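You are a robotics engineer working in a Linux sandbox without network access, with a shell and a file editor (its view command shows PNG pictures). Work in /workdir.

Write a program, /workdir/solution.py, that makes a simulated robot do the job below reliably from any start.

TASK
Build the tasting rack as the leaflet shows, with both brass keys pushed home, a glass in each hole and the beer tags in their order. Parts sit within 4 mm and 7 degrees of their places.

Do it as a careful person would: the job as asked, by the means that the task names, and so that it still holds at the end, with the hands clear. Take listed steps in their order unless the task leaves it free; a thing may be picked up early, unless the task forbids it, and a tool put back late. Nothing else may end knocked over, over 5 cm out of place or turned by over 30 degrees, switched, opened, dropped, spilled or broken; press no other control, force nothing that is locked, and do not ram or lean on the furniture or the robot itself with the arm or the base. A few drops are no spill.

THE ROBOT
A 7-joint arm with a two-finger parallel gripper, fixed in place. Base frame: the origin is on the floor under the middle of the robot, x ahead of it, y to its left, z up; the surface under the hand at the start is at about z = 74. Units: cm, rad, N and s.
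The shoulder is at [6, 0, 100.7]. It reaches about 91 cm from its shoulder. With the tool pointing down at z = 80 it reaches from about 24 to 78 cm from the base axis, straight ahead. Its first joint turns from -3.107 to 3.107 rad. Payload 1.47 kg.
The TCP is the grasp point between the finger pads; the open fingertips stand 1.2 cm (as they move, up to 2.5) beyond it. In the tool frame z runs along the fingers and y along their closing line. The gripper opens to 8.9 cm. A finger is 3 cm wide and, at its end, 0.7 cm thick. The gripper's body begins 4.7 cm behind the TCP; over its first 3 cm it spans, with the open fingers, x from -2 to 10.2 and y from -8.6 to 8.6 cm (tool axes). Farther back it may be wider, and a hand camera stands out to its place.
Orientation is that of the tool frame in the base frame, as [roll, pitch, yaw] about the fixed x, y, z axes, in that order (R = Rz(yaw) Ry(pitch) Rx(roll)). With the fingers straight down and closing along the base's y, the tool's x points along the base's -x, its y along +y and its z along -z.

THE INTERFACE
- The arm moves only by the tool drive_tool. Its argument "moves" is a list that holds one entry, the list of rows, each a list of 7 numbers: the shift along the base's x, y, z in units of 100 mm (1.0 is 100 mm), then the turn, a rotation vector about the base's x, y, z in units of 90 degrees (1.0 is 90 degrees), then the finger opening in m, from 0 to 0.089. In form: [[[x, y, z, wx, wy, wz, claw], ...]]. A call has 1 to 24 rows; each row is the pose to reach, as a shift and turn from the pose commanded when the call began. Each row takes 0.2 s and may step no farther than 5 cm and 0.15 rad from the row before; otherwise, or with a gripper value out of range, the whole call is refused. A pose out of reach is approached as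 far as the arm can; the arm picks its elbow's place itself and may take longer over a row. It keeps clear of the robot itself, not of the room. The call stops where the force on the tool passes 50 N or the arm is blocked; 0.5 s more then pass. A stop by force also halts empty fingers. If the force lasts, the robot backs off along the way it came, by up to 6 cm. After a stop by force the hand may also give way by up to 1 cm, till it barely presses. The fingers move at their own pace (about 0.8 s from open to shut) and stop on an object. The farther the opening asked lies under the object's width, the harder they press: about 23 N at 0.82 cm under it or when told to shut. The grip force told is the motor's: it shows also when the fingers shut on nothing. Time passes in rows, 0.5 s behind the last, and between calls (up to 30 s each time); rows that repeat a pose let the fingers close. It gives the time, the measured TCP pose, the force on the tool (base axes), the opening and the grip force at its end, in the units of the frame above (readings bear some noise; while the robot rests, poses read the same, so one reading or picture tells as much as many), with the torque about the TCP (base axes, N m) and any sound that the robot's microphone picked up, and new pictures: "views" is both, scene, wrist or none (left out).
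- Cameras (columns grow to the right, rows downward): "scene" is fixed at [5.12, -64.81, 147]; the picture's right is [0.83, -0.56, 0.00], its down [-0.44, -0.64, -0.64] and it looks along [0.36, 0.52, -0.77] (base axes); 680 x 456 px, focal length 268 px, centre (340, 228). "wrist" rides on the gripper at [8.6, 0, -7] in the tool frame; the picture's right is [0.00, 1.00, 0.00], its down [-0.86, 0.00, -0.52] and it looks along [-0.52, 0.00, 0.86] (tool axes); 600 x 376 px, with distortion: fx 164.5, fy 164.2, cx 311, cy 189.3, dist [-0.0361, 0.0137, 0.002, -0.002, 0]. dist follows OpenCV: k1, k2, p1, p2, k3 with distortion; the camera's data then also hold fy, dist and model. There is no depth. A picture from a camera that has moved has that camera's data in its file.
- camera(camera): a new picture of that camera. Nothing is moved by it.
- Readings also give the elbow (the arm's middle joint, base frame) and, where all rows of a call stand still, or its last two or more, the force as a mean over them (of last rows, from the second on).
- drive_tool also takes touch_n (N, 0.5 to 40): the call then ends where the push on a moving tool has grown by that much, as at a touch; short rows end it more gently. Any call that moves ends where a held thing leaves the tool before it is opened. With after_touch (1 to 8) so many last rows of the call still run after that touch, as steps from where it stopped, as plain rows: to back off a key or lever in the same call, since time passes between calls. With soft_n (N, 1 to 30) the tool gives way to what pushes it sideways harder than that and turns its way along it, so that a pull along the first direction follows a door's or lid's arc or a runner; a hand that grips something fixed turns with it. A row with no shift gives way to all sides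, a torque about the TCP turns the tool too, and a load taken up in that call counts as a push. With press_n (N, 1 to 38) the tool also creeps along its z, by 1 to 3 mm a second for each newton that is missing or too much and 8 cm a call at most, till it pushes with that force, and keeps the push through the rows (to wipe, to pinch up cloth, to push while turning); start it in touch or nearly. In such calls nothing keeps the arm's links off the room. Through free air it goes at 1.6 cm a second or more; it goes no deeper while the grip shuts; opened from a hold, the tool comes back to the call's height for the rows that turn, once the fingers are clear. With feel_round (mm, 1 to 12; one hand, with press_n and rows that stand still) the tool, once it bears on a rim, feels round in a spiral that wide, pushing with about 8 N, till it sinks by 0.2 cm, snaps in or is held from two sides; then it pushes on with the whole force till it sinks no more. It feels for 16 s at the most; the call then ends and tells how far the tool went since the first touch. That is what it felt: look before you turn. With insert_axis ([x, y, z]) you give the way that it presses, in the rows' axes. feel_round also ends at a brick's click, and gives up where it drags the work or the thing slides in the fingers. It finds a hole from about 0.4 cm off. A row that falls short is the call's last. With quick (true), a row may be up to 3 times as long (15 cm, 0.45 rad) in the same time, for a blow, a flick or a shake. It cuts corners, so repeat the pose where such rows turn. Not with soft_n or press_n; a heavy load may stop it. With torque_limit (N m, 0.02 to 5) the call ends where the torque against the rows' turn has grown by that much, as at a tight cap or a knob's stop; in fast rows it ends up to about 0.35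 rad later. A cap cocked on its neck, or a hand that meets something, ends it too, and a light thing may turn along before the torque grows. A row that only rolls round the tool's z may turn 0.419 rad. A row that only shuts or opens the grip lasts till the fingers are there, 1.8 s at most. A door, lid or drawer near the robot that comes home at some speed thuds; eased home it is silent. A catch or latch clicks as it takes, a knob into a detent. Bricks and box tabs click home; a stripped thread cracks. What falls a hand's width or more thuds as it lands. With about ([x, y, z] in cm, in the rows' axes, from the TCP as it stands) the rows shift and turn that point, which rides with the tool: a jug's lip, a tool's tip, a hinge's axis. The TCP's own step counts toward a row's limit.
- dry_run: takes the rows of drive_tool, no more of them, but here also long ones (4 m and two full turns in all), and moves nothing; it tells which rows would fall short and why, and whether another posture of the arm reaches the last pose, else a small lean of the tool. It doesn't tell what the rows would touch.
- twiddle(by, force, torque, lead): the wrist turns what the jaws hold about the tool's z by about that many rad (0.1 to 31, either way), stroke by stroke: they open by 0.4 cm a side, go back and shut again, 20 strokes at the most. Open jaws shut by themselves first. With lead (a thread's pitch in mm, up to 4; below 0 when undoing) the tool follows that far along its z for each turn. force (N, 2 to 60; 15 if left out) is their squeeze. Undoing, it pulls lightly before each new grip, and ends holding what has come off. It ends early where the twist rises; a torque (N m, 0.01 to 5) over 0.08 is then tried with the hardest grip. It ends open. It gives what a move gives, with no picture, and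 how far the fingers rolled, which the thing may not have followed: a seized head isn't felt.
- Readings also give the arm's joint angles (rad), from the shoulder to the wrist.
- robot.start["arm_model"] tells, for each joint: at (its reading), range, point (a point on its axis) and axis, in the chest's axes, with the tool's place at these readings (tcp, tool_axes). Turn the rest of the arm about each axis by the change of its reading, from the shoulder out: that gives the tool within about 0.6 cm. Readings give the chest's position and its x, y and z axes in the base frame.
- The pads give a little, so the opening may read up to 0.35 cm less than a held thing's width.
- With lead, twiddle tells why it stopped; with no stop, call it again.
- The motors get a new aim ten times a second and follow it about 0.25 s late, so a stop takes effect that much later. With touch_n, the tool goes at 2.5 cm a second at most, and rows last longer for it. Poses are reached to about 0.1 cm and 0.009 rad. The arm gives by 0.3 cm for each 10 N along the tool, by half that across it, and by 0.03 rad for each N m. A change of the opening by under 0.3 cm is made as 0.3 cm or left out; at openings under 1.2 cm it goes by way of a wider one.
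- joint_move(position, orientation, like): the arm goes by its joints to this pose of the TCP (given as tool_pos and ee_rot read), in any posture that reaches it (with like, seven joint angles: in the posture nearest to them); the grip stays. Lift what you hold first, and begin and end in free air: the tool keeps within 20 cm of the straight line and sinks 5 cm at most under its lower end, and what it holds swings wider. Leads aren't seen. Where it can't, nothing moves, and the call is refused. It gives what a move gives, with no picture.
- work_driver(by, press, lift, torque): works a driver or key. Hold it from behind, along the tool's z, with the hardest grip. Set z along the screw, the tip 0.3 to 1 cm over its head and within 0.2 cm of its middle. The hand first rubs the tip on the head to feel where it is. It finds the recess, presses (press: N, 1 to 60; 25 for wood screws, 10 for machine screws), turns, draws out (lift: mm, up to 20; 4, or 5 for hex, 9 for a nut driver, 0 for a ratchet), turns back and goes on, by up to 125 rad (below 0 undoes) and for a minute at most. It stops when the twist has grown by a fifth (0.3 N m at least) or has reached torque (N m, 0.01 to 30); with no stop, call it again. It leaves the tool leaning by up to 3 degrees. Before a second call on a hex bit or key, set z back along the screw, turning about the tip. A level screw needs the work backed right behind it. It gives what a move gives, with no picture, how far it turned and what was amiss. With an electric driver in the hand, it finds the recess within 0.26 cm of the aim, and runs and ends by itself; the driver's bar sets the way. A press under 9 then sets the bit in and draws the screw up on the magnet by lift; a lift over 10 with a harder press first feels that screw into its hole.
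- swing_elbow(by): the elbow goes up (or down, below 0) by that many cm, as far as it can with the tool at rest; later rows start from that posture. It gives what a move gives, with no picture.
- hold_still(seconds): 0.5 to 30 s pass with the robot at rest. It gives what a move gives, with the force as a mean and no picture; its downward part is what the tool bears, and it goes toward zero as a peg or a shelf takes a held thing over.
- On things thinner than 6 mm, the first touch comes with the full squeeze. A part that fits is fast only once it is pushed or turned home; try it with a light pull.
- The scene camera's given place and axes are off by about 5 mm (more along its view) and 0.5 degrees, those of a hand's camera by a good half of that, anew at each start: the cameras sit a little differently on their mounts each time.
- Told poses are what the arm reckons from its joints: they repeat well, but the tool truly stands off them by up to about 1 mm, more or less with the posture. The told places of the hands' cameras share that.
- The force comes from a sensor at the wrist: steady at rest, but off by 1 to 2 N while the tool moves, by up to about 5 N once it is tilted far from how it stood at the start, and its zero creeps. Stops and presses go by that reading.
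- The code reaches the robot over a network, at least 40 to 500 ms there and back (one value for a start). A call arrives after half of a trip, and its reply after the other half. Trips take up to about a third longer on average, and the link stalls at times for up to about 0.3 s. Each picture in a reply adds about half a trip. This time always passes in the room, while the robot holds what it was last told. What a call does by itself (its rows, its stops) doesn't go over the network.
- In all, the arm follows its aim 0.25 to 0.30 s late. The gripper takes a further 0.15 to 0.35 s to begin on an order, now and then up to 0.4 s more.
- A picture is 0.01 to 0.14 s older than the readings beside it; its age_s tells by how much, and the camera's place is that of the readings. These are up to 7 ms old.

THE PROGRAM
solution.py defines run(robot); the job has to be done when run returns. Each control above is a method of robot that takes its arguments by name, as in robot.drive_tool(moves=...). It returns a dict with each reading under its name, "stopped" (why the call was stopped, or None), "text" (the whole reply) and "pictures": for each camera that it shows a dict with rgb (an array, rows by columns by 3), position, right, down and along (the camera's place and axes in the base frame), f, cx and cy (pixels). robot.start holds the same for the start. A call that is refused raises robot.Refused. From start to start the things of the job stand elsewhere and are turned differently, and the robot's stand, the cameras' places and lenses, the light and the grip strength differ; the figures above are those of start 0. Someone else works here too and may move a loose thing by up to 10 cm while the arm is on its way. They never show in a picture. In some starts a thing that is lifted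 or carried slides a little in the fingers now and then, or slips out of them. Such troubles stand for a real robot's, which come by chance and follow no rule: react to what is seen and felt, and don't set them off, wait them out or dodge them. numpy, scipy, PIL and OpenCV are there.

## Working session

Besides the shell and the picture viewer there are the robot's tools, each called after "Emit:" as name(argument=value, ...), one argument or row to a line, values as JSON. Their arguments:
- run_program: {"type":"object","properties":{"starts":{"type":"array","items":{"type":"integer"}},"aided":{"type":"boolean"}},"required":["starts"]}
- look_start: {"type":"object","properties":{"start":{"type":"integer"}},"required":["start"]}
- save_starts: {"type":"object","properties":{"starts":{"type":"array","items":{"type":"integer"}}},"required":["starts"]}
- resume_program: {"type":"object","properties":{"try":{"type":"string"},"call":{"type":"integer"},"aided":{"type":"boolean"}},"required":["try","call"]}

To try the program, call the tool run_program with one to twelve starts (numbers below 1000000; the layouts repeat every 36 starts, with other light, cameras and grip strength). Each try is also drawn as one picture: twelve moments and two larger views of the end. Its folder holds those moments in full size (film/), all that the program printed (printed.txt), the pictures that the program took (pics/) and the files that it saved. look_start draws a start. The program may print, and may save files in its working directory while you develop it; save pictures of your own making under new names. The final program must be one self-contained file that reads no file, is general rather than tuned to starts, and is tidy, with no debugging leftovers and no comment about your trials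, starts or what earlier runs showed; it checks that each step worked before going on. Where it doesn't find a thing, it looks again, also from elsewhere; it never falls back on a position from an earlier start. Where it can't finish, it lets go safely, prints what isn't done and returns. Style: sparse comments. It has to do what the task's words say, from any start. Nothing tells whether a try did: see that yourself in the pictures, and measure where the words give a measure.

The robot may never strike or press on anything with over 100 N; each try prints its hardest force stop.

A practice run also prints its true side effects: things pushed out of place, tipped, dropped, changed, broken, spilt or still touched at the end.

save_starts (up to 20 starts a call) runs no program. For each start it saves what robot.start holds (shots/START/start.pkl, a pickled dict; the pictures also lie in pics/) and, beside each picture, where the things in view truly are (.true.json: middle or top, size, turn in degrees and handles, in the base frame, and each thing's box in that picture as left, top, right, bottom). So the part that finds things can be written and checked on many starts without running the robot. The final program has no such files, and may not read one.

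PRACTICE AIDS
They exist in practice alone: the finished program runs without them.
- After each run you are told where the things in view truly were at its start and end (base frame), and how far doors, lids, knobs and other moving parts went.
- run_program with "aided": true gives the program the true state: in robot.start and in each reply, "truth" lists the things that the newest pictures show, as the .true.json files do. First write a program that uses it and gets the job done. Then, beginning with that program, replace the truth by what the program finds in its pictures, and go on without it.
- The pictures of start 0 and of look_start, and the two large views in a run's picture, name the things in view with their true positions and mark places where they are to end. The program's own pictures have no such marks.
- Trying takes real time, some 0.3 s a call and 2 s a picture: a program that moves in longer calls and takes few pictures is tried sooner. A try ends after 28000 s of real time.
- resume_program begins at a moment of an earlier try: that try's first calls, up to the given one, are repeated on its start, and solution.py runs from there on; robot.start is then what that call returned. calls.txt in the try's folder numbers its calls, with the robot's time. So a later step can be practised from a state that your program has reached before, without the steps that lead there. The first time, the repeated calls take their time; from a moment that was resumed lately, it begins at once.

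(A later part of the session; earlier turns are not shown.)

```bash
cd /workdir && cat src/f_find.py; cat devlog.py dev.py x_drop.py
```

```text
TABLE = 74.0


def ramp(v, zero, one):
    return np.clip((v - zero) / (one - zero), 0, 1)


def tints(rgb):
    """Warmth, greenness and brightness, on log scales."""
    r, g, b = np.moveaxis(np.log(np.maximum(rgb, 0) + 8), -1, 0)
    return np.stack([r - b, g - (r + b) / 2, (r + g + b) / 3], -1)


def table_tint(views):
    """The table is the bluest broad surface in front of the robot."""
    spots = np.array([(x, y, TABLE) for x in range(25, 80, 2) for y in range(-50, 60, 2)], float)
    found = np.vstack([t[seen] for t, seen in (v.at(spots, tints(v.rgb)) for v in views)])
    return np.median(found[np.abs(found[:, 0] - np.percentile(found[:, 0], 12)) < 0.1], 0)


def is_table(t):
    return ramp(np.abs(t[..., 0]), 0.25, 0.12)


def is_wood(t):
    return ramp(t[..., 0], 0.5, 0.7) * ramp(t[..., 2], -0.6, -0.3)


def is_white(t):
    return ramp(np.abs(t[..., 0] - 0.36), 0.24, 0.14) * ramp(t[..., 2], -0.15, 0.1)


def is_brass(t):
    return ramp(t[..., 0], 0.25, 0.65) * ramp(t[..., 1], 0.0, 0.08)


class Plan:
    """A level grid over the table, onto which the views are laid."""

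    def __init__(self, z, cell, lo=(-5, -80), hi=(110, 100)):
        x, y = np.meshgrid(np.arange(lo[0], hi[0], cell), np.arange(lo[1], hi[1], cell))
        self.cell, self.points = cell, np.stack([x, y, np.full_like(x, z)], -1)

    def lay(self, view, image):
        return view.at(self.points, image)

    def mean(self, views, feature):
        layers = [self.lay(v, feature(v.tint)) for v in views]
        return sum(m * seen for m, seen in layers) / np.maximum(sum(seen * 1.0 for _, seen in layers), 1)

    def peaks(self, score, apart, floor, count):
        """Grid indices of the best separate maxima."""
        score, found = score.copy(), []
        while len(found) < count and score.max() > floor:
            at = np.unravel_index(score.argmax(), score.shape)
            found.append(at)
            score[norm(self.points - self.points[at]) < apart] = -np.inf
        return found

    def match(self, layer, pattern, yaws, count=3):
        """Poses at which the pattern, a weight for each (x, y), agrees best with the layer."""
        span = np.arange(-int(30 / self.cell), int(30 / self.cell) + 1) * self.cell
        x, y = np.meshgrid(span, span)
        best, best_yaw = np.full(layer.shape, -1.0), np.zeros(layer.shape)
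        for yaw in yaws:
            kernel = pattern(x * np.cos(yaw) + y * np.sin(yaw), y * np.cos(yaw) - x * np.sin(yaw))
            score = cv2.filter2D(layer.astype(np.float32), -1, (kernel / np.abs(kernel).sum()).astype(np.float32),
                                 borderType=cv2.BORDER_CONSTANT)
            best_yaw[score > best], best = yaw, np.maximum(score, best)
        return [(best[at], flat(*self.points[at], best_yaw[at])) for at in self.peaks(best, 6, 0.3, count)]


def within(x, y, x0, x1, y0, y1):
    return ((x > x0) & (x < x1) & (y > y0) & (y < y1)) * 1.0


def paddle_pattern(x, y):
    inside = np.maximum(within(x, y, -19.6, 19.6, -6, 6), 2 * within(x, y, 19.6, 26, -1.7, 1.7))
    return inside - 1.5 * (inside == 0) * within(x, y, -25, 28, -8, 8)


def deck_pattern(x, y):
    inside = within(x, y, -19.8, 19.8, -3, 3)
    holes = (np.hypot(wrap(x, 6.2), y) < 2.44) & (np.abs(x) < 15)
    return inside * ~holes * 2 - 0.7 * holes - (inside == 0) * within(x, y, -22.5, 22.5, -5, 5)


def block_pattern(x, y):
    inside = within(x, y, -7, 7, -10, 10)
    return inside * (1 - 0.7 * within(x, y, -5.5, 5.5, -8.5, 8.5)) - (inside == 0) * within(x, y, -9.5, 9.5, -12.5, 12.5)


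def leaflet_pattern(x, y):
    return within(x, y, -21, 21, 0, 4) - within(x, y, -23, 23, -3, 0) - 3 * within(np.abs(x), y, 22.5, 25.5, -2, 1.5)


def degrees(first, last, step=3):
    return np.radians(np.arange(first, last, step))


def spot_paddle(views):
    plan = Plan(TABLE + 2.1, 0.5)
    return plan.match(plan.mean(views, lambda t: is_wood(t) - is_table(t)), paddle_pattern, degrees(0, 360))


def spot_deck(views):
    plan = Plan(TABLE + 1.2, 0.5)
    return plan.match(plan.mean(views, lambda t: is_wood(t) - is_table(t)), deck_pattern, degrees(0, 180))


def spot_block(views):
    plan = Plan(TABLE + 1.6, 0.5)
    return plan.match(plan.mean(views, lambda t: is_white(t) - is_table(t)), block_pattern, degrees(0, 180))


def spot_leaflet(views):
    plan = Plan(TABLE + 0.3, 0.5)
    found = plan.match(plan.mean(views, lambda t: is_white(t) - is_table(t)), leaflet_pattern, degrees(-180, 0, 2))
    return [(score, pose @ LEAFLET_LEAN) for score, pose in found]


def spot_glasses(views, plan, count):
    """Glasses show as thin bright rings at the height of their rims."""
    span = np.arange(-int(3 / plan.cell), int(3 / plan.cell) + 1) * plan.cell
    x, y = np.meshgrid(span, span)
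    ring = np.exp(-0.5 * ((np.hypot(x, y) - 2.48) / 0.15) ** 2).astype(np.float32)
    total = weight = 0
    for view in views:
        layer, seen = plan.lay(view, np.log(view.rgb.min(2) + 8))
        disc = cv2.getStructuringElement(cv2.MORPH_ELLIPSE, (int(1.3 / plan.cell) | 1,) * 2)
        ridge = ramp(cv2.morphologyEx(layer, cv2.MORPH_TOPHAT, disc), 0.04, 0.25) * seen
        cover = cv2.filter2D(seen.astype(np.float32), -1, ring / ring.sum())
        inner = cv2.filter2D(ridge, -1, (np.hypot(x, y) < 1.8) / (np.hypot(x, y) < 1.8).sum())
        total += (cv2.filter2D(ridge, -1, ring / ring.sum()) - 0.7 * inner) * (cover > 0.6)
        weight += cover * (cover > 0.6)
    score = total / np.maximum(weight, 1.3 if len(views) > 1 else 0.8)
    return [(score[at], frame(plan.points[at] - Z * GLASS_HEIGHT)) for at in plan.peaks(score, 4.5, 0.2, count)]


def rim_near(view, pose):
    """The best rim within a centimetre of where a standing glass is thought to be."""
    pos = pose[:3, 3]
    rims = spot_glasses([view], Plan(pos[2] + GLASS_HEIGHT, 0.08, pos - 4.4, pos + 4.4), 3)
    return next(((score, frame(p[:3, 3], pose[:3, :3])) for score, p in rims if norm(p[:3, 3] - pos) < 1), (0, pose))


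class Thing:
    def __init__(self, name, shape, pose=None):
        self.name, self.shape, self.pose, self.base = name, shape, pose, None

    @property
    def pos(self):
        return self.pose[:3, 3]


def solids_in(view, things, grow=0.0):
    return [s for t in things for s in solids_of(t.shape, inv(view.pose) @ t.pose, grow)]


class Blob:
    """The pixels round a spot, for comparing a colour's outline with that of a shape."""

    def __init__(self, views, centre, radius, feature, others):
        self.patches = []
        span = np.linspace(-radius, radius, 29)
        disc = np.array([(a, b) for a in span for b in span if np.hypot(a, b) <= radius])
        for view in views:
            ahead = centre - view.pose[:3, 3]
            right = unit(np.cross(ahead, view.pose[:3, 1]))
            points = centre + disc[:, :1] * right + disc[:, 1:] * unit(np.cross(ahead, right))
            value, seen = view.at(points, view.tint)
            far = apply(inv(view.pose), points) * 1.6
            seen &= ~hidden(far, solids_in(view, others, 0.25))
            if seen.mean() > 0.3 and is_table(value[seen]).mean() > 0.3:
                self.patches.append((inv(view.pose), far[seen], feature(value[seen]), min(1, 25 / norm(ahead))))

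    def overlap(self, shape, pose):
        both = either = 0
        for back, far, value, weight in self.patches:
            inside = hidden(far, solids_of(shape, back @ pose))
            both += weight * value[inside].sum()
            either += weight * (inside.sum() + value[~inside].sum())
        return both / max(either, 30)

    def best(self, shape, poses):
        """Slides and turns the likeliest of the poses over the table until the outlines agree."""
        found = []
        for score, pose in sorted(((self.overlap(shape, p), p) for p in poses), key=lambda c: -c[0])[:4]:
            for step in (0.4, 0.4, 0.2, 0.2, 0.1, 0.1):
                for dx, dy, yaw in np.r_[np.eye(3), -np.eye(3)] * (step, step, step / 2):
                    other = frame(pose[:3, 3] + (dx, dy, 0), turn(Z * yaw) @ pose[:3, :3])
                    score, pose = max((score, pose), (self.overlap(shape, other), other), key=lambda c: c[0])
            found.append((score, pose))
        return max(found, key=lambda c: c[0])


def key_at(views, spot, others):
    blob = Blob(views, np.r_[spot[:2], TABLE + 0.8], 3.2, is_brass, others)
    return blob.best(KEY, [flat(*spot[:2], TABLE, yaw) @ frame((-0.5, 0, 0)) for yaw in degrees(0, 360, 20)])


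def spot_keys(views, others, plan, count):
    """Keys are small brass blobs with bare table round them."""
    obstacles = Obstacles(others)
    free = np.array([obstacles.nearest(row) > 0.5 for row in plan.points])
    brass = (plan.mean(views, is_brass) * free).astype(np.float32)
    busy = (plan.mean(views, lambda t: 1 - is_table(t)) * free).astype(np.float32)
    near, wide = (cv2.GaussianBlur(m, (0, 0), s / plan.cell) for m, s in ((brass, 0.7), (busy, 3.0)))
    spots = [plan.points[at] for at in plan.peaks(near - wide, 3, 0.1, count + 3)]
    return sorted((key_at(views, spot, others) for spot in spots), key=lambda c: -c[0])


class Obstacles:
    """The boxes of some things, for measuring distances to them."""

    def __init__(self, things):
        rows = [(inv(t.pose), lo, hi, t.shape.round) for t in things for lo, hi in t.shape.boxes]
        self.back, self.lo, self.hi, self.round = (np.array(column) for column in zip(*rows))

    def distances(self, points, boxes=slice(None)):
        """Signed distances, a row for each box."""
        back, hi, cylinder = self.back[boxes], self.hi[boxes, :, None], self.round[boxes]
        local = back[:, :3, :3] @ points.T + back[:, :3, 3:]
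        d = np.maximum(self.lo[boxes, :, None] - local, local - hi)
        d[cylinder, 0], d[cylinder, 1] = np.hypot(local[cylinder, 0], local[cylinder, 1]) - hi[cylinder, 0], -9
        return np.sqrt((np.maximum(d, 0) ** 2).sum(1)) + np.minimum(d.max(1), 0)

    def nearest(self, points):
        return self.distances(points).min(0)

    def clearance(self, T, cloud, most):
        near = self.distances(apply(T, cloud.centres)) < most + 2.6
        if not near.any():
            return most
        return min(most, self.distances(apply(T, cloud.points[near.any(0)[cloud.index]]), near.any(1)).min())


class Logged:
    def __init__(self, robot):
        import time
        self.r, self.start, self.Refused, self.log, self.n = robot, robot.start, robot.Refused, [], 0
        self.f = open("log.pkl", "wb")
        self.put("start", {}, robot.start, 0)

    def put(self, name, kw, out, dt):
        import pickle
        pickle.dump((self.n, name, kw, out, dt), self.f)
        self.f.flush()

    def __getattr__(self, name):
        import time
        def call(**kw):
            t = time.time()
            out = getattr(self.r, name)(**kw)
            self.n += 1
            self.put(name, kw, out, time.time() - t)
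            return out
        return call


LOG = {}


def log(*a):
    if a[0] == "dump":
        import pickle
        with open("dumps.pkl", "ab") as f:
            return pickle.dump((LOG["robot"].n,) + a[1:], f)
    if "f" not in LOG:
        LOG["f"] = open("notes.txt", "w")
    with np.printoptions(precision=3, suppress=True, linewidth=200):
        print(LOG["robot"].n if "robot" in LOG else 0, *[round(x, 3) if isinstance(x, float) else x for x in a], file=LOG["f"], flush=True)


_run = run


def run(robot):
    robot = Logged(robot); LOG["robot"] = robot
    _run(robot)
import json,pickle,glob,os,sys
for _f in ('a_base','b_parts','c_fit','c2_shapes','d_kin','e_arm','f_find','f2_hull','g_plan','h_table','i_build'):
    exec(open(f'/workdir/src/{_f}.py').read())
def loadpic(path):
    c=json.load(open(path+'.json')); c['rgb']=cv2.imread(path+'.png')[:,:,::-1].copy(); return c
def draw(fit,zoom=3,crop=True,only=None):
    ims={}
    for s,idx,uv,n,off,w in fit.detail:
        if id(s.view) not in ims:
            im=s.view.rgb[:,:,::-1].astype(np.uint8).copy()
            cs,_=cv2.findContours(1-s.view.free,cv2.RETR_LIST,cv2.CHAIN_APPROX_NONE); cv2.drawContours(im,cs,-1,(255,0,255),1)
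            ims[id(s.view)]=[cv2.resize(im,None,fx=zoom,fy=zoom,interpolation=cv2.INTER_CUBIC),[]]
        im,pts=ims[id(s.view)]
        for p,o,ww in zip(uv,off,w):
            q=(p+.5)*zoom-.5; pts.append(q)
            cv2.circle(im,tuple(np.round(q*16).astype(int)),12,(0,255,0) if abs(o)<.7 and ww>.1 else (0,0,255),-1,cv2.LINE_AA,4)
    out=[]
    for im,pts in ims.values():
        if crop:
            lo=np.maximum(np.min(pts,0)-15*zoom,0).astype(int); hi=(np.max(pts,0)+15*zoom).astype(int); im=im[lo[1]:hi[1],lo[0]:hi[0]]
        out.append(im)
    return out
def sheet(ims,path='v/a.png',W=1900):
    rows=[];cur=[];w=0
    for im in ims:
        im=im[:,:W]
        if w+im.shape[1]>W: rows.append(cur);cur=[];w=0
        cur.append(im);w+=im.shape[1]
    rows.append(cur)
    R=[]
    for r in rows:
        h=max(i.shape[0] for i in r); x=np.hstack([np.pad(i,((0,h-i.shape[0]),(0,0),(0,0))) for i in r]); R.append(x)
    W=max(x.shape[1] for x in R)
    cv2.imwrite('/workdir/'+path,np.vstack([np.pad(x,((0,0),(0,W-x.shape[1]),(0,0))) for x in R]))
np.set_printoptions(precision=3,suppress=True,linewidth=170)
def readlog(d):
    out=[]
    with open(glob.glob(f'/workdir/runs/{d}*/log.pkl')[0],'rb') as f:
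        while True:
            try: out.append(pickle.load(f))
            except Exception: return out
def tool_of(o): return frame(o['tool_pos'],Rotation.from_euler('xyz',o['ee_rot']).as_matrix())
def readlog(d):
    out=[]
    p=f'/workdir/runs/{d}/log.pkl'
    if not os.path.exists(p): p=sorted(glob.glob(f'/workdir/runs/{d}*/log.pkl'))[0]
    with open(p,'rb') as f:
        while True:
            try: out.append(pickle.load(f))
            except Exception: return out
def pics_of(L,cam='wrist'): return {n:o['pictures'][cam] for n,name,kw,o,dt in L if isinstance(o,dict) and cam in (o.get('pictures') or {})}
def bgr(p,z=1,box=None):
    im=np.array(p['rgb'] if isinstance(p,dict) else p.rgb)[:,:,::-1].astype(np.uint8)
    if box: im=im[box[1]:box[3],box[0]:box[2]]
    return cv2.resize(im,None,fx=z,fy=z,interpolation=cv2.INTER_CUBIC)
def label(im,t):
    im=im.copy(); cv2.putText(im,str(t),(4,16),0,.55,(0,0,255),2); return im
def dimfit(items,x0,spread,reaches=(4,3,2,1.5,1.5,1.2)):
    """items: (view, shape_fn(x), place(x), solids(x), masked)"""
    x=np.array(x0,float); x0=x.copy(); prior=1/np.array(spread,float)**2
    for reach in reaches:
        J,r,w,det=[],[],[],[]; cache={}
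        def sh(fn,k):
            if (fn,k) not in cache: cache[fn,k]=fn(x+(np.eye(len(x))[k]*1e-5 if k>=0 else 0))
            return cache[fn,k]
        for v,fn,pl,so,ma in items:
            s=sh(fn,-1); T=pl(x); idx,uv,n=visible_edges(v,s,T,so(x),ma)
            if not len(idx): continue
            off,con=seek_edges(v,uv,n,reach); jac=np.zeros((len(idx),len(x)))
            for k in range(len(x)):
                s2=sh(fn,k)
                if len(s2.P)!=len(s.P): s2=s
                jac[:,k]=((v.pixels(apply(pl(x+np.eye(len(x))[k]*1e-5),s2.P[idx]))-uv)*n).sum(1)/1e-5
            J.append(jac); r.append(off); w.append(np.clip((con-.5)/2,0,1)); det.append((Sight(v,s,None),idx,uv,n,off,w[-1]))
        J,r,w=np.vstack(J),np.concatenate(r),np.concatenate(w); dx=np.zeros(len(x))
        for sc in np.geomspace(reach,max(.35,reach/5),6):
            W=w/(1+((r-J@dx)/sc)**2)**2; H=(J.T*W)@J+np.diag(prior); dx=np.linalg.solve(H,(J.T*W)@r-prior*(x-x0))
        x=x+dx
    class F: pass
    f=F(); f.x=x; f.detail=det; f.error=np.sqrt(np.diag(np.linalg.inv(H))); f.share=((np.abs(r-J@dx)<.7)&(w>.1)).mean(); return f
def calib(V,Tp,Td):
    mk=lambda v,T,o:(lambda x: inv(v.told@nudge(x[:6]))@T@flat(x[o],x[o+1],x[6],x[o+2]))
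    S=[Sight(v,PADDLE,mk(v,Tp,7)) for v in V]+[Sight(v,DECK,mk(v,Td,10)) for v in V]
    f=Fit(S,[.3]*3+[.008]*3+[.05]+[1,1,.1]*2,reaches=(5,4,3,2,1.5,1.5))
    for v in V: v.pose=v.told@nudge(f.x[:6])
    return f
def tr(L,name): return [t for t in L[0][3]['truth'] if t['name']==name]
def tpose(t,z,dx=0): return flat(t['centre'][0],t['centre'][1],z,np.radians(t['yaw']))@frame((dx,0,0))
def survey(s):
    L=readlog(f'008_start{s}'); V=[View(p,8.89) for p in pics_of(L).values()]
    from tab import truth
    T=truth(s)
    for t in L[0][3]['truth']:
        if not any(np.allclose(t['centre'],u['centre'],atol=.15) for u in T.get(t['name'],[])): T.setdefault(t['name'],[]).append(t)
    calib(V,tpose(T['flight paddle'][0],76.1,-3.3),tpose(T['glass deck'][0],75.2))
    return L,V,T
def cached():
    D=pickle.load(open('/workdir/survey.pkl','rb')); out={}
    base=pics_of(readlog('008_start0'))[2]
    for s,(V,T) in D.items():
        W=[]
        for rgb,told,pose in V:
            v=View(dict(base,rgb=rgb),8.89); v.told,v.pose=told,pose; W.append(v)
        t0=table_tint(W[1:3])
        for v in W: v.tint=tints(v.rgb)-t0
        out[s]=(W,T)
    return out
def log(*a): pass
def dumps(run):
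    out=[]
    with open(f'/workdir/runs/{run}/dumps.pkl','rb') as f:
        while True:
            try: out.append(pickle.load(f))
            except Exception: return out
def drops(run):
    base=next(iter(pics_of(readlog(run)).values())); out=[]; L={n:o for n,_,_,o,_ in readlog(run)}
    for n,kind,*d in dumps(run):
        if kind!='drop': continue
        name,idx,dropped,state,V,tint,truth,where=d; W=[]
        for rgb,told,pose in V:
            v=View(dict(base,rgb=rgb),8.89); v.told,v.pose=told,pose; v.tint=tints(v.rgb)-tint; W.append(v)
        table=Table()
        for t,(nm,pose,bs) in zip(table.all,state): t.pose=pose; t.base={'paddle':table.paddle,'block':table.block}.get(bs)
        tn={'key':'brass key','leg':'rack leg','deck':'glass deck','glass':'flight glass'}.get(name,name)
        c=[t for t in L[n]['truth'] if t['name']==tn]
        out.append((name,table,table.all[idx],dropped,W,min(c,key=lambda t:norm(np.array(t['centre'][:2])-dropped[:2,3])) if c else None,where))
    return out


def _run(robot):
    import copy
    b = Builder(robot); table, arm = b.table, b.arm
    rng = np.random.default_rng(int(abs(robot.start["tool_pos"][0]) * 100))
    b.survey()
    order = [table.keys[0], table.legs[0], table.tags[0], table.tags[1], table.tags[2], table.keys[1], table.tags[3], table.legs[1], table.tags[4], table.deck, table.glasses[0], table.glasses[1]]
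    for k, thing in enumerate(order):
        try:
            where = rng.choice(["free", "block", "paddle", "own"], p=[.3, .2, .3, .2])
            if thing.shape is GLASS: where = "free"
            if thing.shape is DECK: where = "paddle"
            if where == "free": spot = table.free_spots(thing.pos, thing)[rng.integers(3)]
            elif where == "block": spot = apply(table.block.pose, (rng.uniform(-7, 3), rng.uniform(-9, 9), 0))
            elif where == "paddle": spot = apply(table.paddle.pose, (rng.uniform(-18, 18) * (.3 if thing.shape is DECK else 1), rng.uniform(-7, 7), 0))
            else: spot = thing.pos + rng.uniform(-3, 3, 3) * (1, 1, 0)
            grip = b.plan_grip(thing, [thing.pose])
            if grip is None: continue
            b.pick(grip)
            things = Obstacles(table.others())
            tilt = (.1 if thing.shape is DECK else .4 if thing.shape is not GLASS else .25 * (k - 10) + .05) * unit(rng.normal(size=3) * (1, 1, 0))
            R = turn(tilt + Z * rng.uniform(-.4, .4)) @ thing.pose[:3, :3]
            for h in np.arange(rng.uniform(2, 6), 25):
                pose = frame((*spot[:2], TABLE + h), R); T = pose @ inv(b.in_hand)
                if things.nearest(apply(pose, thing.shape.skin)).min() > 2 and things.clearance(T, hand_cloud(MAX_WIDTH), 3) > 2 and apply(pose, thing.shape.skin)[:, 2].min() > TABLE + 2: break
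            b.travel(b.planner.pulled_in(b.planner.split(T)))
            b.release(); spot = thing.pos.copy(); dropped = thing.pose; thing.pose = None
            b.back_off()
            views = b.look_round(spot)
            truth = [t for t in arm.robot.r.camera(camera="scene").get("truth", [])]
            log("dump", "drop", thing.name, table.all.index(thing), dropped, [(t.name, t.pose, t.base and t.base.name) for t in table.all],
                [(v.rgb.astype(np.uint8), v.told, v.pose) for v in views], b.tint, truth, where)
            log("drop", thing.name, where, spot, len(views))
        except Trouble as t:
            log("TROUBLE", t)
            if table.held: b.release()
            thing.pose = None
            b.back_off()
```

```bash
cd /workdir && cat q6.py q8.py q3.py show.py t12.py; ls runs | tail -50
```

```text
exec(open('/workdir/dev.py').read())
import time
def alldrops(runs=(0,2,9,18)):
    for r in runs:
        D=drops(f'013_start{r}'); known=KNOWN.setdefault(r,{})
        for k,d in enumerate(D):
            if d[5] is None or d[5]['centre'][2]<70 or (r,k)==(9,1): continue
            for i,p in known.items():
                if d[1].all[i] is not d[2] and i in [D[j][1].all.index(D[j][2]) for j in range(k)]: d[1].all[i].pose=p
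            yield (r,k),d
try: KNOWN=pickle.load(open('known.pkl','rb'))
except Exception: KNOWN={}
def tilt_of(T): return np.degrees(np.arccos(T[2,2]))
if __name__=='__main__':
  for key,(name,table,thing,dropped,V,t,where) in alldrops():
    if name=='deck' or (len(sys.argv)>1 and not any(a in name for a in sys.argv[1:])): continue
    others=table.others(thing); c=np.array(t['centre']); shape=thing.shape
    spot=Hull(V,thing,others,dropped[:3,3],15,.5).likeliest()
    H=Hull(V,thing,others,spot,shape.size*.5+1.5,shape.size/40); R=[]
    for tl in (0,1):
      for n,p in enumerate(H.poses(spot,tl)):
        thing.pose=p
        fit,move=table.fit([thing],V,spread=(.3,.3,.3,.1*tl+1e-4,.1*tl+1e-4,.1),reaches=(4,3,2,1.5,1.5)); q=move@p
        sc=H.rate(q[None,:3,:3],apply(q,shape.middle)[None])[0]
        R.append((fit.share+sc-.03*tl,q,' | %s%d %.2f %.2f %.2f %3.0f'%('FT'[tl],n,sc,fit.share,norm(apply(q,shape.middle)-c),tilt_of(q))))
    R.sort(key=lambda r:-r[0]); KNOWN[key[0]][table.all.index(thing)]=R[0][1]
    nxt=[r for r in R if norm(apply(r[1],shape.middle)-apply(R[0][1],shape.middle))>.25 or abs(tilt_of(r[1])-tilt_of(R[0][1]))>15]
    print(key,name[:5],t['tilt'],'seed %.1f'%norm(spot-c),R[0][2],'  next',''.join(r[2] for r in nxt[:1]),flush=True)
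  pickle.dump(KNOWN,open('known.pkl','wb'))
exec(open('/workdir/q6.py').read().split("if __name__")[0])
for key,(name,table,thing,dropped,V,t,where) in alldrops():
    if name!='deck': continue
    c=np.array(t['centre']); print(key,t['centre'],t['yaw'],t['tilt'])
    t0=time.time()
    for h in (1.2,2.3,3.3):
        plan=Plan(TABLE+h,.4,dropped[:2,3]-30,dropped[:2,3]+30)
        def edges(t):
            g=cv2.GaussianBlur(t,(0,0),1.); return ramp(np.hypot(norm(cv2.Sobel(g,-1,1,0)),norm(cv2.Sobel(g,-1,0,1))),.1,.6)
        plan=Plan(TABLE+h,.25,dropped[:2,3]-31,dropped[:2,3]+31)
        layer=plan.mean(V,edges)
        def outline(x,y):
            d=np.minimum(np.abs(np.maximum(np.abs(x)-19.8,np.abs(y)-3)),np.where(np.abs(x)<15.5,np.abs(np.hypot(wrap(x,6.2),y)-2.44),9))
            return (d<.2)*1.
        for sc,p in plan.match(layer,outline,yaw_of(dropped)+degrees(-20,21,2),2):
            thing.pose=p
            fit,move=table.fit([thing],V,spread=(.5,.5,.5,.05,.05,.03),reaches=(7,5,4,3,2,1.5)); q=move@p
            print('  ',h,'%.2f %.1f > %.2f %.2f %.0f'%(sc,norm(apply(p,DECK.middle)-c),fit.share,norm(apply(q,DECK.middle)-c),tilt_of(q)))
    print(time.time()-t0)
exec(open('dev.py').read())
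# truth of the held thing in the tool frame, over each carry
def carry(run,verbose=True):
    L=readlog(run); held=None; out=[]
    for n,name,kw,o,dt in L:
        if 'tool_pos' not in o or 'truth' not in o: continue
        T=tool_of(o)
        holding=o['grip_force']>5 and o['gripper_width']>.4
        parts=[t for t in o['truth'] if t['name'] not in('flight paddle','leaflet','slotted block')]
        if not parts: continue
        t=min(parts,key=lambda t:norm(np.array(t['centre'])-T[:3,3]-2*T[:3,2]))
        rel=T[:3,:3].T@(np.array(t['centre'])-T[:3,3])
        if o['stopped'] and 'left the tool' in o['stopped']:
            w=[x for x in o['truth'] if x['name']==held[0]]; w=min(w,key=lambda t:norm(np.array(t['centre'][:2])-T[:2,3]))
            out.append(f"{n} SLIP {held[0]} {o['stopped'][:17]} after {o['time_s']-held[3]:.1f}s from {held[4]} tool {T[:3,3].round(0)} -> {w['centre']} tilt {w['tilt']} {o.get('sound')}"); held=None; continue
        if not holding: held=None; continue
        if held is None: held=[t['name'],rel,t['tilt'],o['time_s'],T[:3,3].round(0)]; continue
        if t['name']==held[0] and (norm(rel-held[1])>.22 or abs(t['tilt']-held[2])>2):
            out.append(f"{n} slide {t['name']} {'feel ' if 'feel_round' in kw else 'touch ' if 'touch_n' in kw else ''}{(rel-held[1]).round(1)} tilt {t['tilt']} after {o['time_s']-held[3]:.1f}s"); held[1],held[2]=rel,t['tilt']
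    return out
if __name__=='__main__':
  for r in sys.argv[1:]:
    for d in sorted(glob.glob(f'runs/{r}*')):
        print(d); [print('   ',x) for x in carry(d[5:])]
exec(open('dev.py').read())
def show(run,a,b,names=(),text=False):
    L=readlog(run); P=None; last={}
    for n,name,kw,o,dt in L:
        if not isinstance(o,dict): continue
        for t in o.get('truth',[]):
            if t['name']=='flight paddle': P=tpose(t,76.1,-3.3)
        s=[]
        for t in o.get('truth',[]):
            if any(x in t['name'] for x in names):
                k=(t['name'],tuple(t['centre']),t['yaw'],t['tilt'])
                if k not in last: s.append('%s %s y%.0f t%.0f'%(t['name'].split()[-1],t['centre'],t['yaw'],t['tilt'])); last[k]=1
        if a<=n<=b and name=='camera': print(n,'cam',s or '')
        elif a<=n<=b:
            opt={k:v for k,v in kw.items() if k not in('moves','like','position','orientation','camera')}
            print(n,name[:5],len(kw['moves'][0]) if 'moves' in kw else '',opt or '','t%.0f'%o['time_s'],o['tool_pos'],o['ee_rot'],'F',o['wrist_force'],'w',o['gripper_width'],(o['stopped'] or '')[:90],s or '',o.get('sound') or '')
            if text: print('    ',o['joint angles'],o['text'].split('\n')[-1][:300])
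if __name__=='__main__': show(sys.argv[1],int(sys.argv[2]),int(sys.argv[3]),sys.argv[4].split(',') if len(sys.argv)>4 else (),len(sys.argv)>5)
exec(open('dev.py').read())
from tab import truth
import time
class R: pass
def leaf(s,t,r,V):
    f=f'v/leaf{s}.npy'
    if os.path.exists(f): return np.load(f)
    if os.path.exists(f'runs/008_start{s}'):
        W=cached()[s][0][1:6]
    else:
        w=View(r.start['pictures']['wrist'],8.9); w.tint=tints(w.rgb)-table_tint([w]); W=V+[w]
    plan=Plan(TABLE+.3,.5); c=plan.match(plan.mean(W,lambda t:is_white(t)-is_table(t)),leaflet_pattern,degrees(-180,0,2),8)
    ok=t.choose(t.leaflet,W,[p@LEAFLET_LEAN for _,p in c if norm((p-t.paddle.pose)[:3,3])<26]); print(s,'leaflet',ok)
    np.save(f,t.leaflet.pose); return t.leaflet.pose
def world(s):
    r=R(); r.start=pickle.load(open(f'shots/{s}/start.pkl','rb')); b=Builder(r); t=b.table; T=truth(s)
    if not all(k in T for k in ('flight paddle','glass deck','rack leg')): return None
    t.paddle.pose=tpose(T['flight paddle'][0],76.1,-3.3); t.deck.pose=tpose(T['glass deck'][0],75.2)
    lg=T['rack leg']; B=tpose(dict(centre=np.mean([x['centre'] for x in lg],0),yaw=lg[0]['yaw']),75.6,4); t.block.pose=B
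    for p,h in zip(t.legs+t.tags,[(-4,-5,0),(-4,5,0)]+[(3.05,4.2*(k-2),-1.1) for k in (3,0,4,1,2)]): p.pose,p.base=B@frame(h),t.block
    for p,k in zip(t.keys,T['brass key']): p.pose=tpose(k,74)
    for p,k in zip(t.glasses,T['flight glass']): p.pose=tpose(k,74)
    V=[View(r.start['pictures']['scene'])]; V[0].tint=tints(V[0].rgb)-table_tint(V)
    t.leaflet.pose=leaf(s,t,r,V)
    t.map_top(V)
    return b
def dry(b):
    t=b.table; out=[]; b.arm.aim=b.lookout(0,45,100,0)
    def go(T,w):
        pts=hand_points(w)
        if t.held: pts=np.vstack([pts,apply(b.in_hand,t.held.shape.skin)])
        if b.planner.route(b.arm.aim,T,Cloud(pts),Obstacles(t.others())) is None: out.append('NOWAY')
        b.arm.aim=T
    def pick(g):
        g.thing.pose=g.thing.pose@g.pick_turn; T=g.thing.pose@g.tool; go(T@frame(-Z*HOVER),g.hold.open); b.arm.aim=shifted(T,2*Z); t.held=g.thing; b.in_hand=inv(g.tool); b.grip=g
        l=norm(b.planner.split(T)[4:])
        if l>.01 or g.merit<.6: out.append('%s w%.1f l%.2f m%.1f'%(g.thing.name[:4],g.hold.width,l,g.merit))
    def put(pose,e):
        T=pose@b.grip.tool; go(shifted(T,Z*e),b.grip.hold.width); t.held.pose=pose; t.held=None; b.arm.aim=T@frame(-Z*HOVER)
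    def ins(place):
        th=t.held; put(t.paddle.pose@place@frame(X*2.6*(th.shape is KEY)),ENTRY.get(th.shape,0)+1.5); th.pose=t.paddle.pose@place; th.base=t.paddle
    b.pick=pick; b.insert=b.insert_key=ins; b.set_down=lambda p:(out.append('moved '+t.held.name),put(p,2)); b.survey=lambda:None; b.persist=lambda f,*a:f(*a); b.travel=lambda *a:None; b.look=lambda:None
    try: b.build()
    except Trouble as e: out.append('TROUBLE '+str(e))
    return out
if __name__=='__main__':
  for s in map(int,sys.argv[1:]):
    b=world(s); t0=time.time()
    if b is None or any(x.pose is None for x in b.table.all): print(s,'incomplete'); continue
    L=inv(b.table.paddle.pose)@b.table.leaflet.pose
    print(s,'leaf %.0f,%.0f'%tuple(L[:2,3]),dry(b),'%.0fs'%(time.time()-t0),flush=True)
002_start1
004_start0
005_start0
006_start8
007_start44
007_start8
008_start0
008_start1
008_start14
008_start15
008_start16
008_start17
008_start18
008_start2
008_start29
008_start5
008_start6
008_start9
009_start0
009_start9
010_start0
010_start1
010_start4
010_start9
011_start1
011_start13
011_start15
011_start18
011_start23
011_start4
011_start5
011_start9
012_start38
012_start39
012_start42
012_start43
012_start44
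012_start46
012_start47
012_start48
012_start49
012_start51
012_start59
012_start60
013_start0
013_start18
013_start2
013_start9
```

View /workdir/start0/pics/000_scene.png

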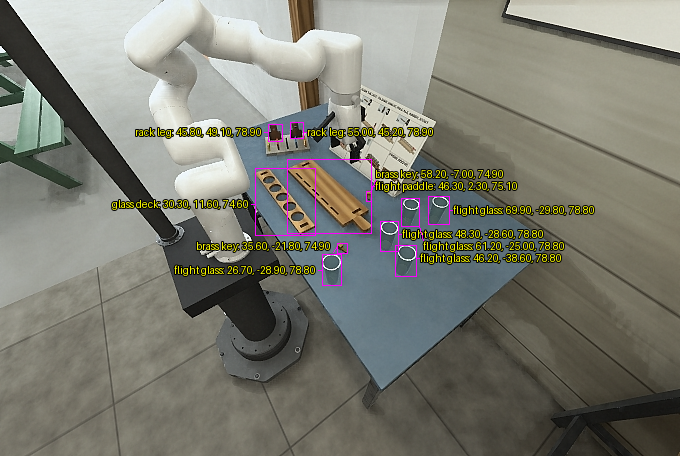

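```bash
cd /workdir && export OMP_NUM_THREADS=1 && python3 q3.py 011 012 2>&1 | cut -c1-190
```

```text
runs/011_start1
    50 SLIP glass deck stopped in row 4: after 3.7s from [49. -5. 76.] tool [42. -4. 88.] -> [46.3, -4.5, 74.6] tilt 0 None
runs/011_start13
    39 slide rack leg [-0.  -0.   0.3] tilt 0 after 8.3s
runs/011_start15
runs/011_start18
runs/011_start23
    54 slide glass deck [ 0.1 -0.   0.5] tilt 0 after 13.3s
runs/011_start4
    51 slide glass deck [ 0.2 -0.2 -0. ] tilt 0 after 9.4s
    76 slide brass key [-0.3 -0.  -0. ] tilt 0 after 7.3s
runs/011_start5
runs/011_start9
    64 slide glass deck [ 0.1  0.2 -0. ] tilt 0 after 10.0s
runs/012_start38
runs/012_start39
    91 SLIP brass key stopped in row 4: after 1.6s from [ 37. -33.  77.] tool [ 37. -33.  80.] -> [39.0, -32.2, 74.7] tilt 90 None
runs/012_start42
    39 slide rack leg [0.1 0.  2.1] tilt 0 after 1.4s
    44 slide rack leg feel [-0.  -0.  -0.3] tilt 1 after 27.4s
    58 SLIP rack leg stopped in row 7: after 3.4s from [18. 36. 82.] tool [27. 38. 89.] -> [20.1, 36.7, 78.3] tilt 1 None
runs/012_start43
runs/012_start44
    80 slide brass key [-0.   0.1  0.2] tilt 4 after 6.2s
    136 slide pilsner tag [-0.   0.1  0.3] tilt 1 after 7.7s
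runs/012_start46
    32 slide rack leg feel [ 0.1 -0.  -0.1] tilt 3 after 26.3s
    46 SLIP rack leg stopped in row 4: after 3.5s from [15. 61. 83.] tool [18. 60. 92.] -> [16.1, 59.3, 76.2] tilt 90 None
runs/012_start47
    24 slide rack leg [0.1 0.1 1. ] tilt 1 after 4.5s
    67 SLIP glass deck stopped in row 4: after 3.1s from [34.  1. 76.] tool [34.  1. 91.] -> [34.4, 1.1, 74.6] tilt 0 None
    121 slide brass key [-0.2 -0.1  0.2] tilt 3 after 6.5s
    208 slide stout tag [0.1 0.1 0.5] tilt 0 after 7.0s
runs/012_start48
    131 slide pilsner tag feel [ 0.   0.  -0.1] tilt 3 after 27.3s
runs/012_start49
runs/012_start51
    73 SLIP brass key stopped in row 5: after 2.9s from [63.  5. 78.] tool [58.  4. 80.] -> [56.9, 3.5, 74.7] tilt 90 None
runs/012_start59
    92 SLIP brass key stopped in row 5: after 3.3s from [ 52. -61.  78.] tool [ 39. -62.  80.] -> [46.2, -61.6, 74.7] tilt 90 None
runs/012_start60
```

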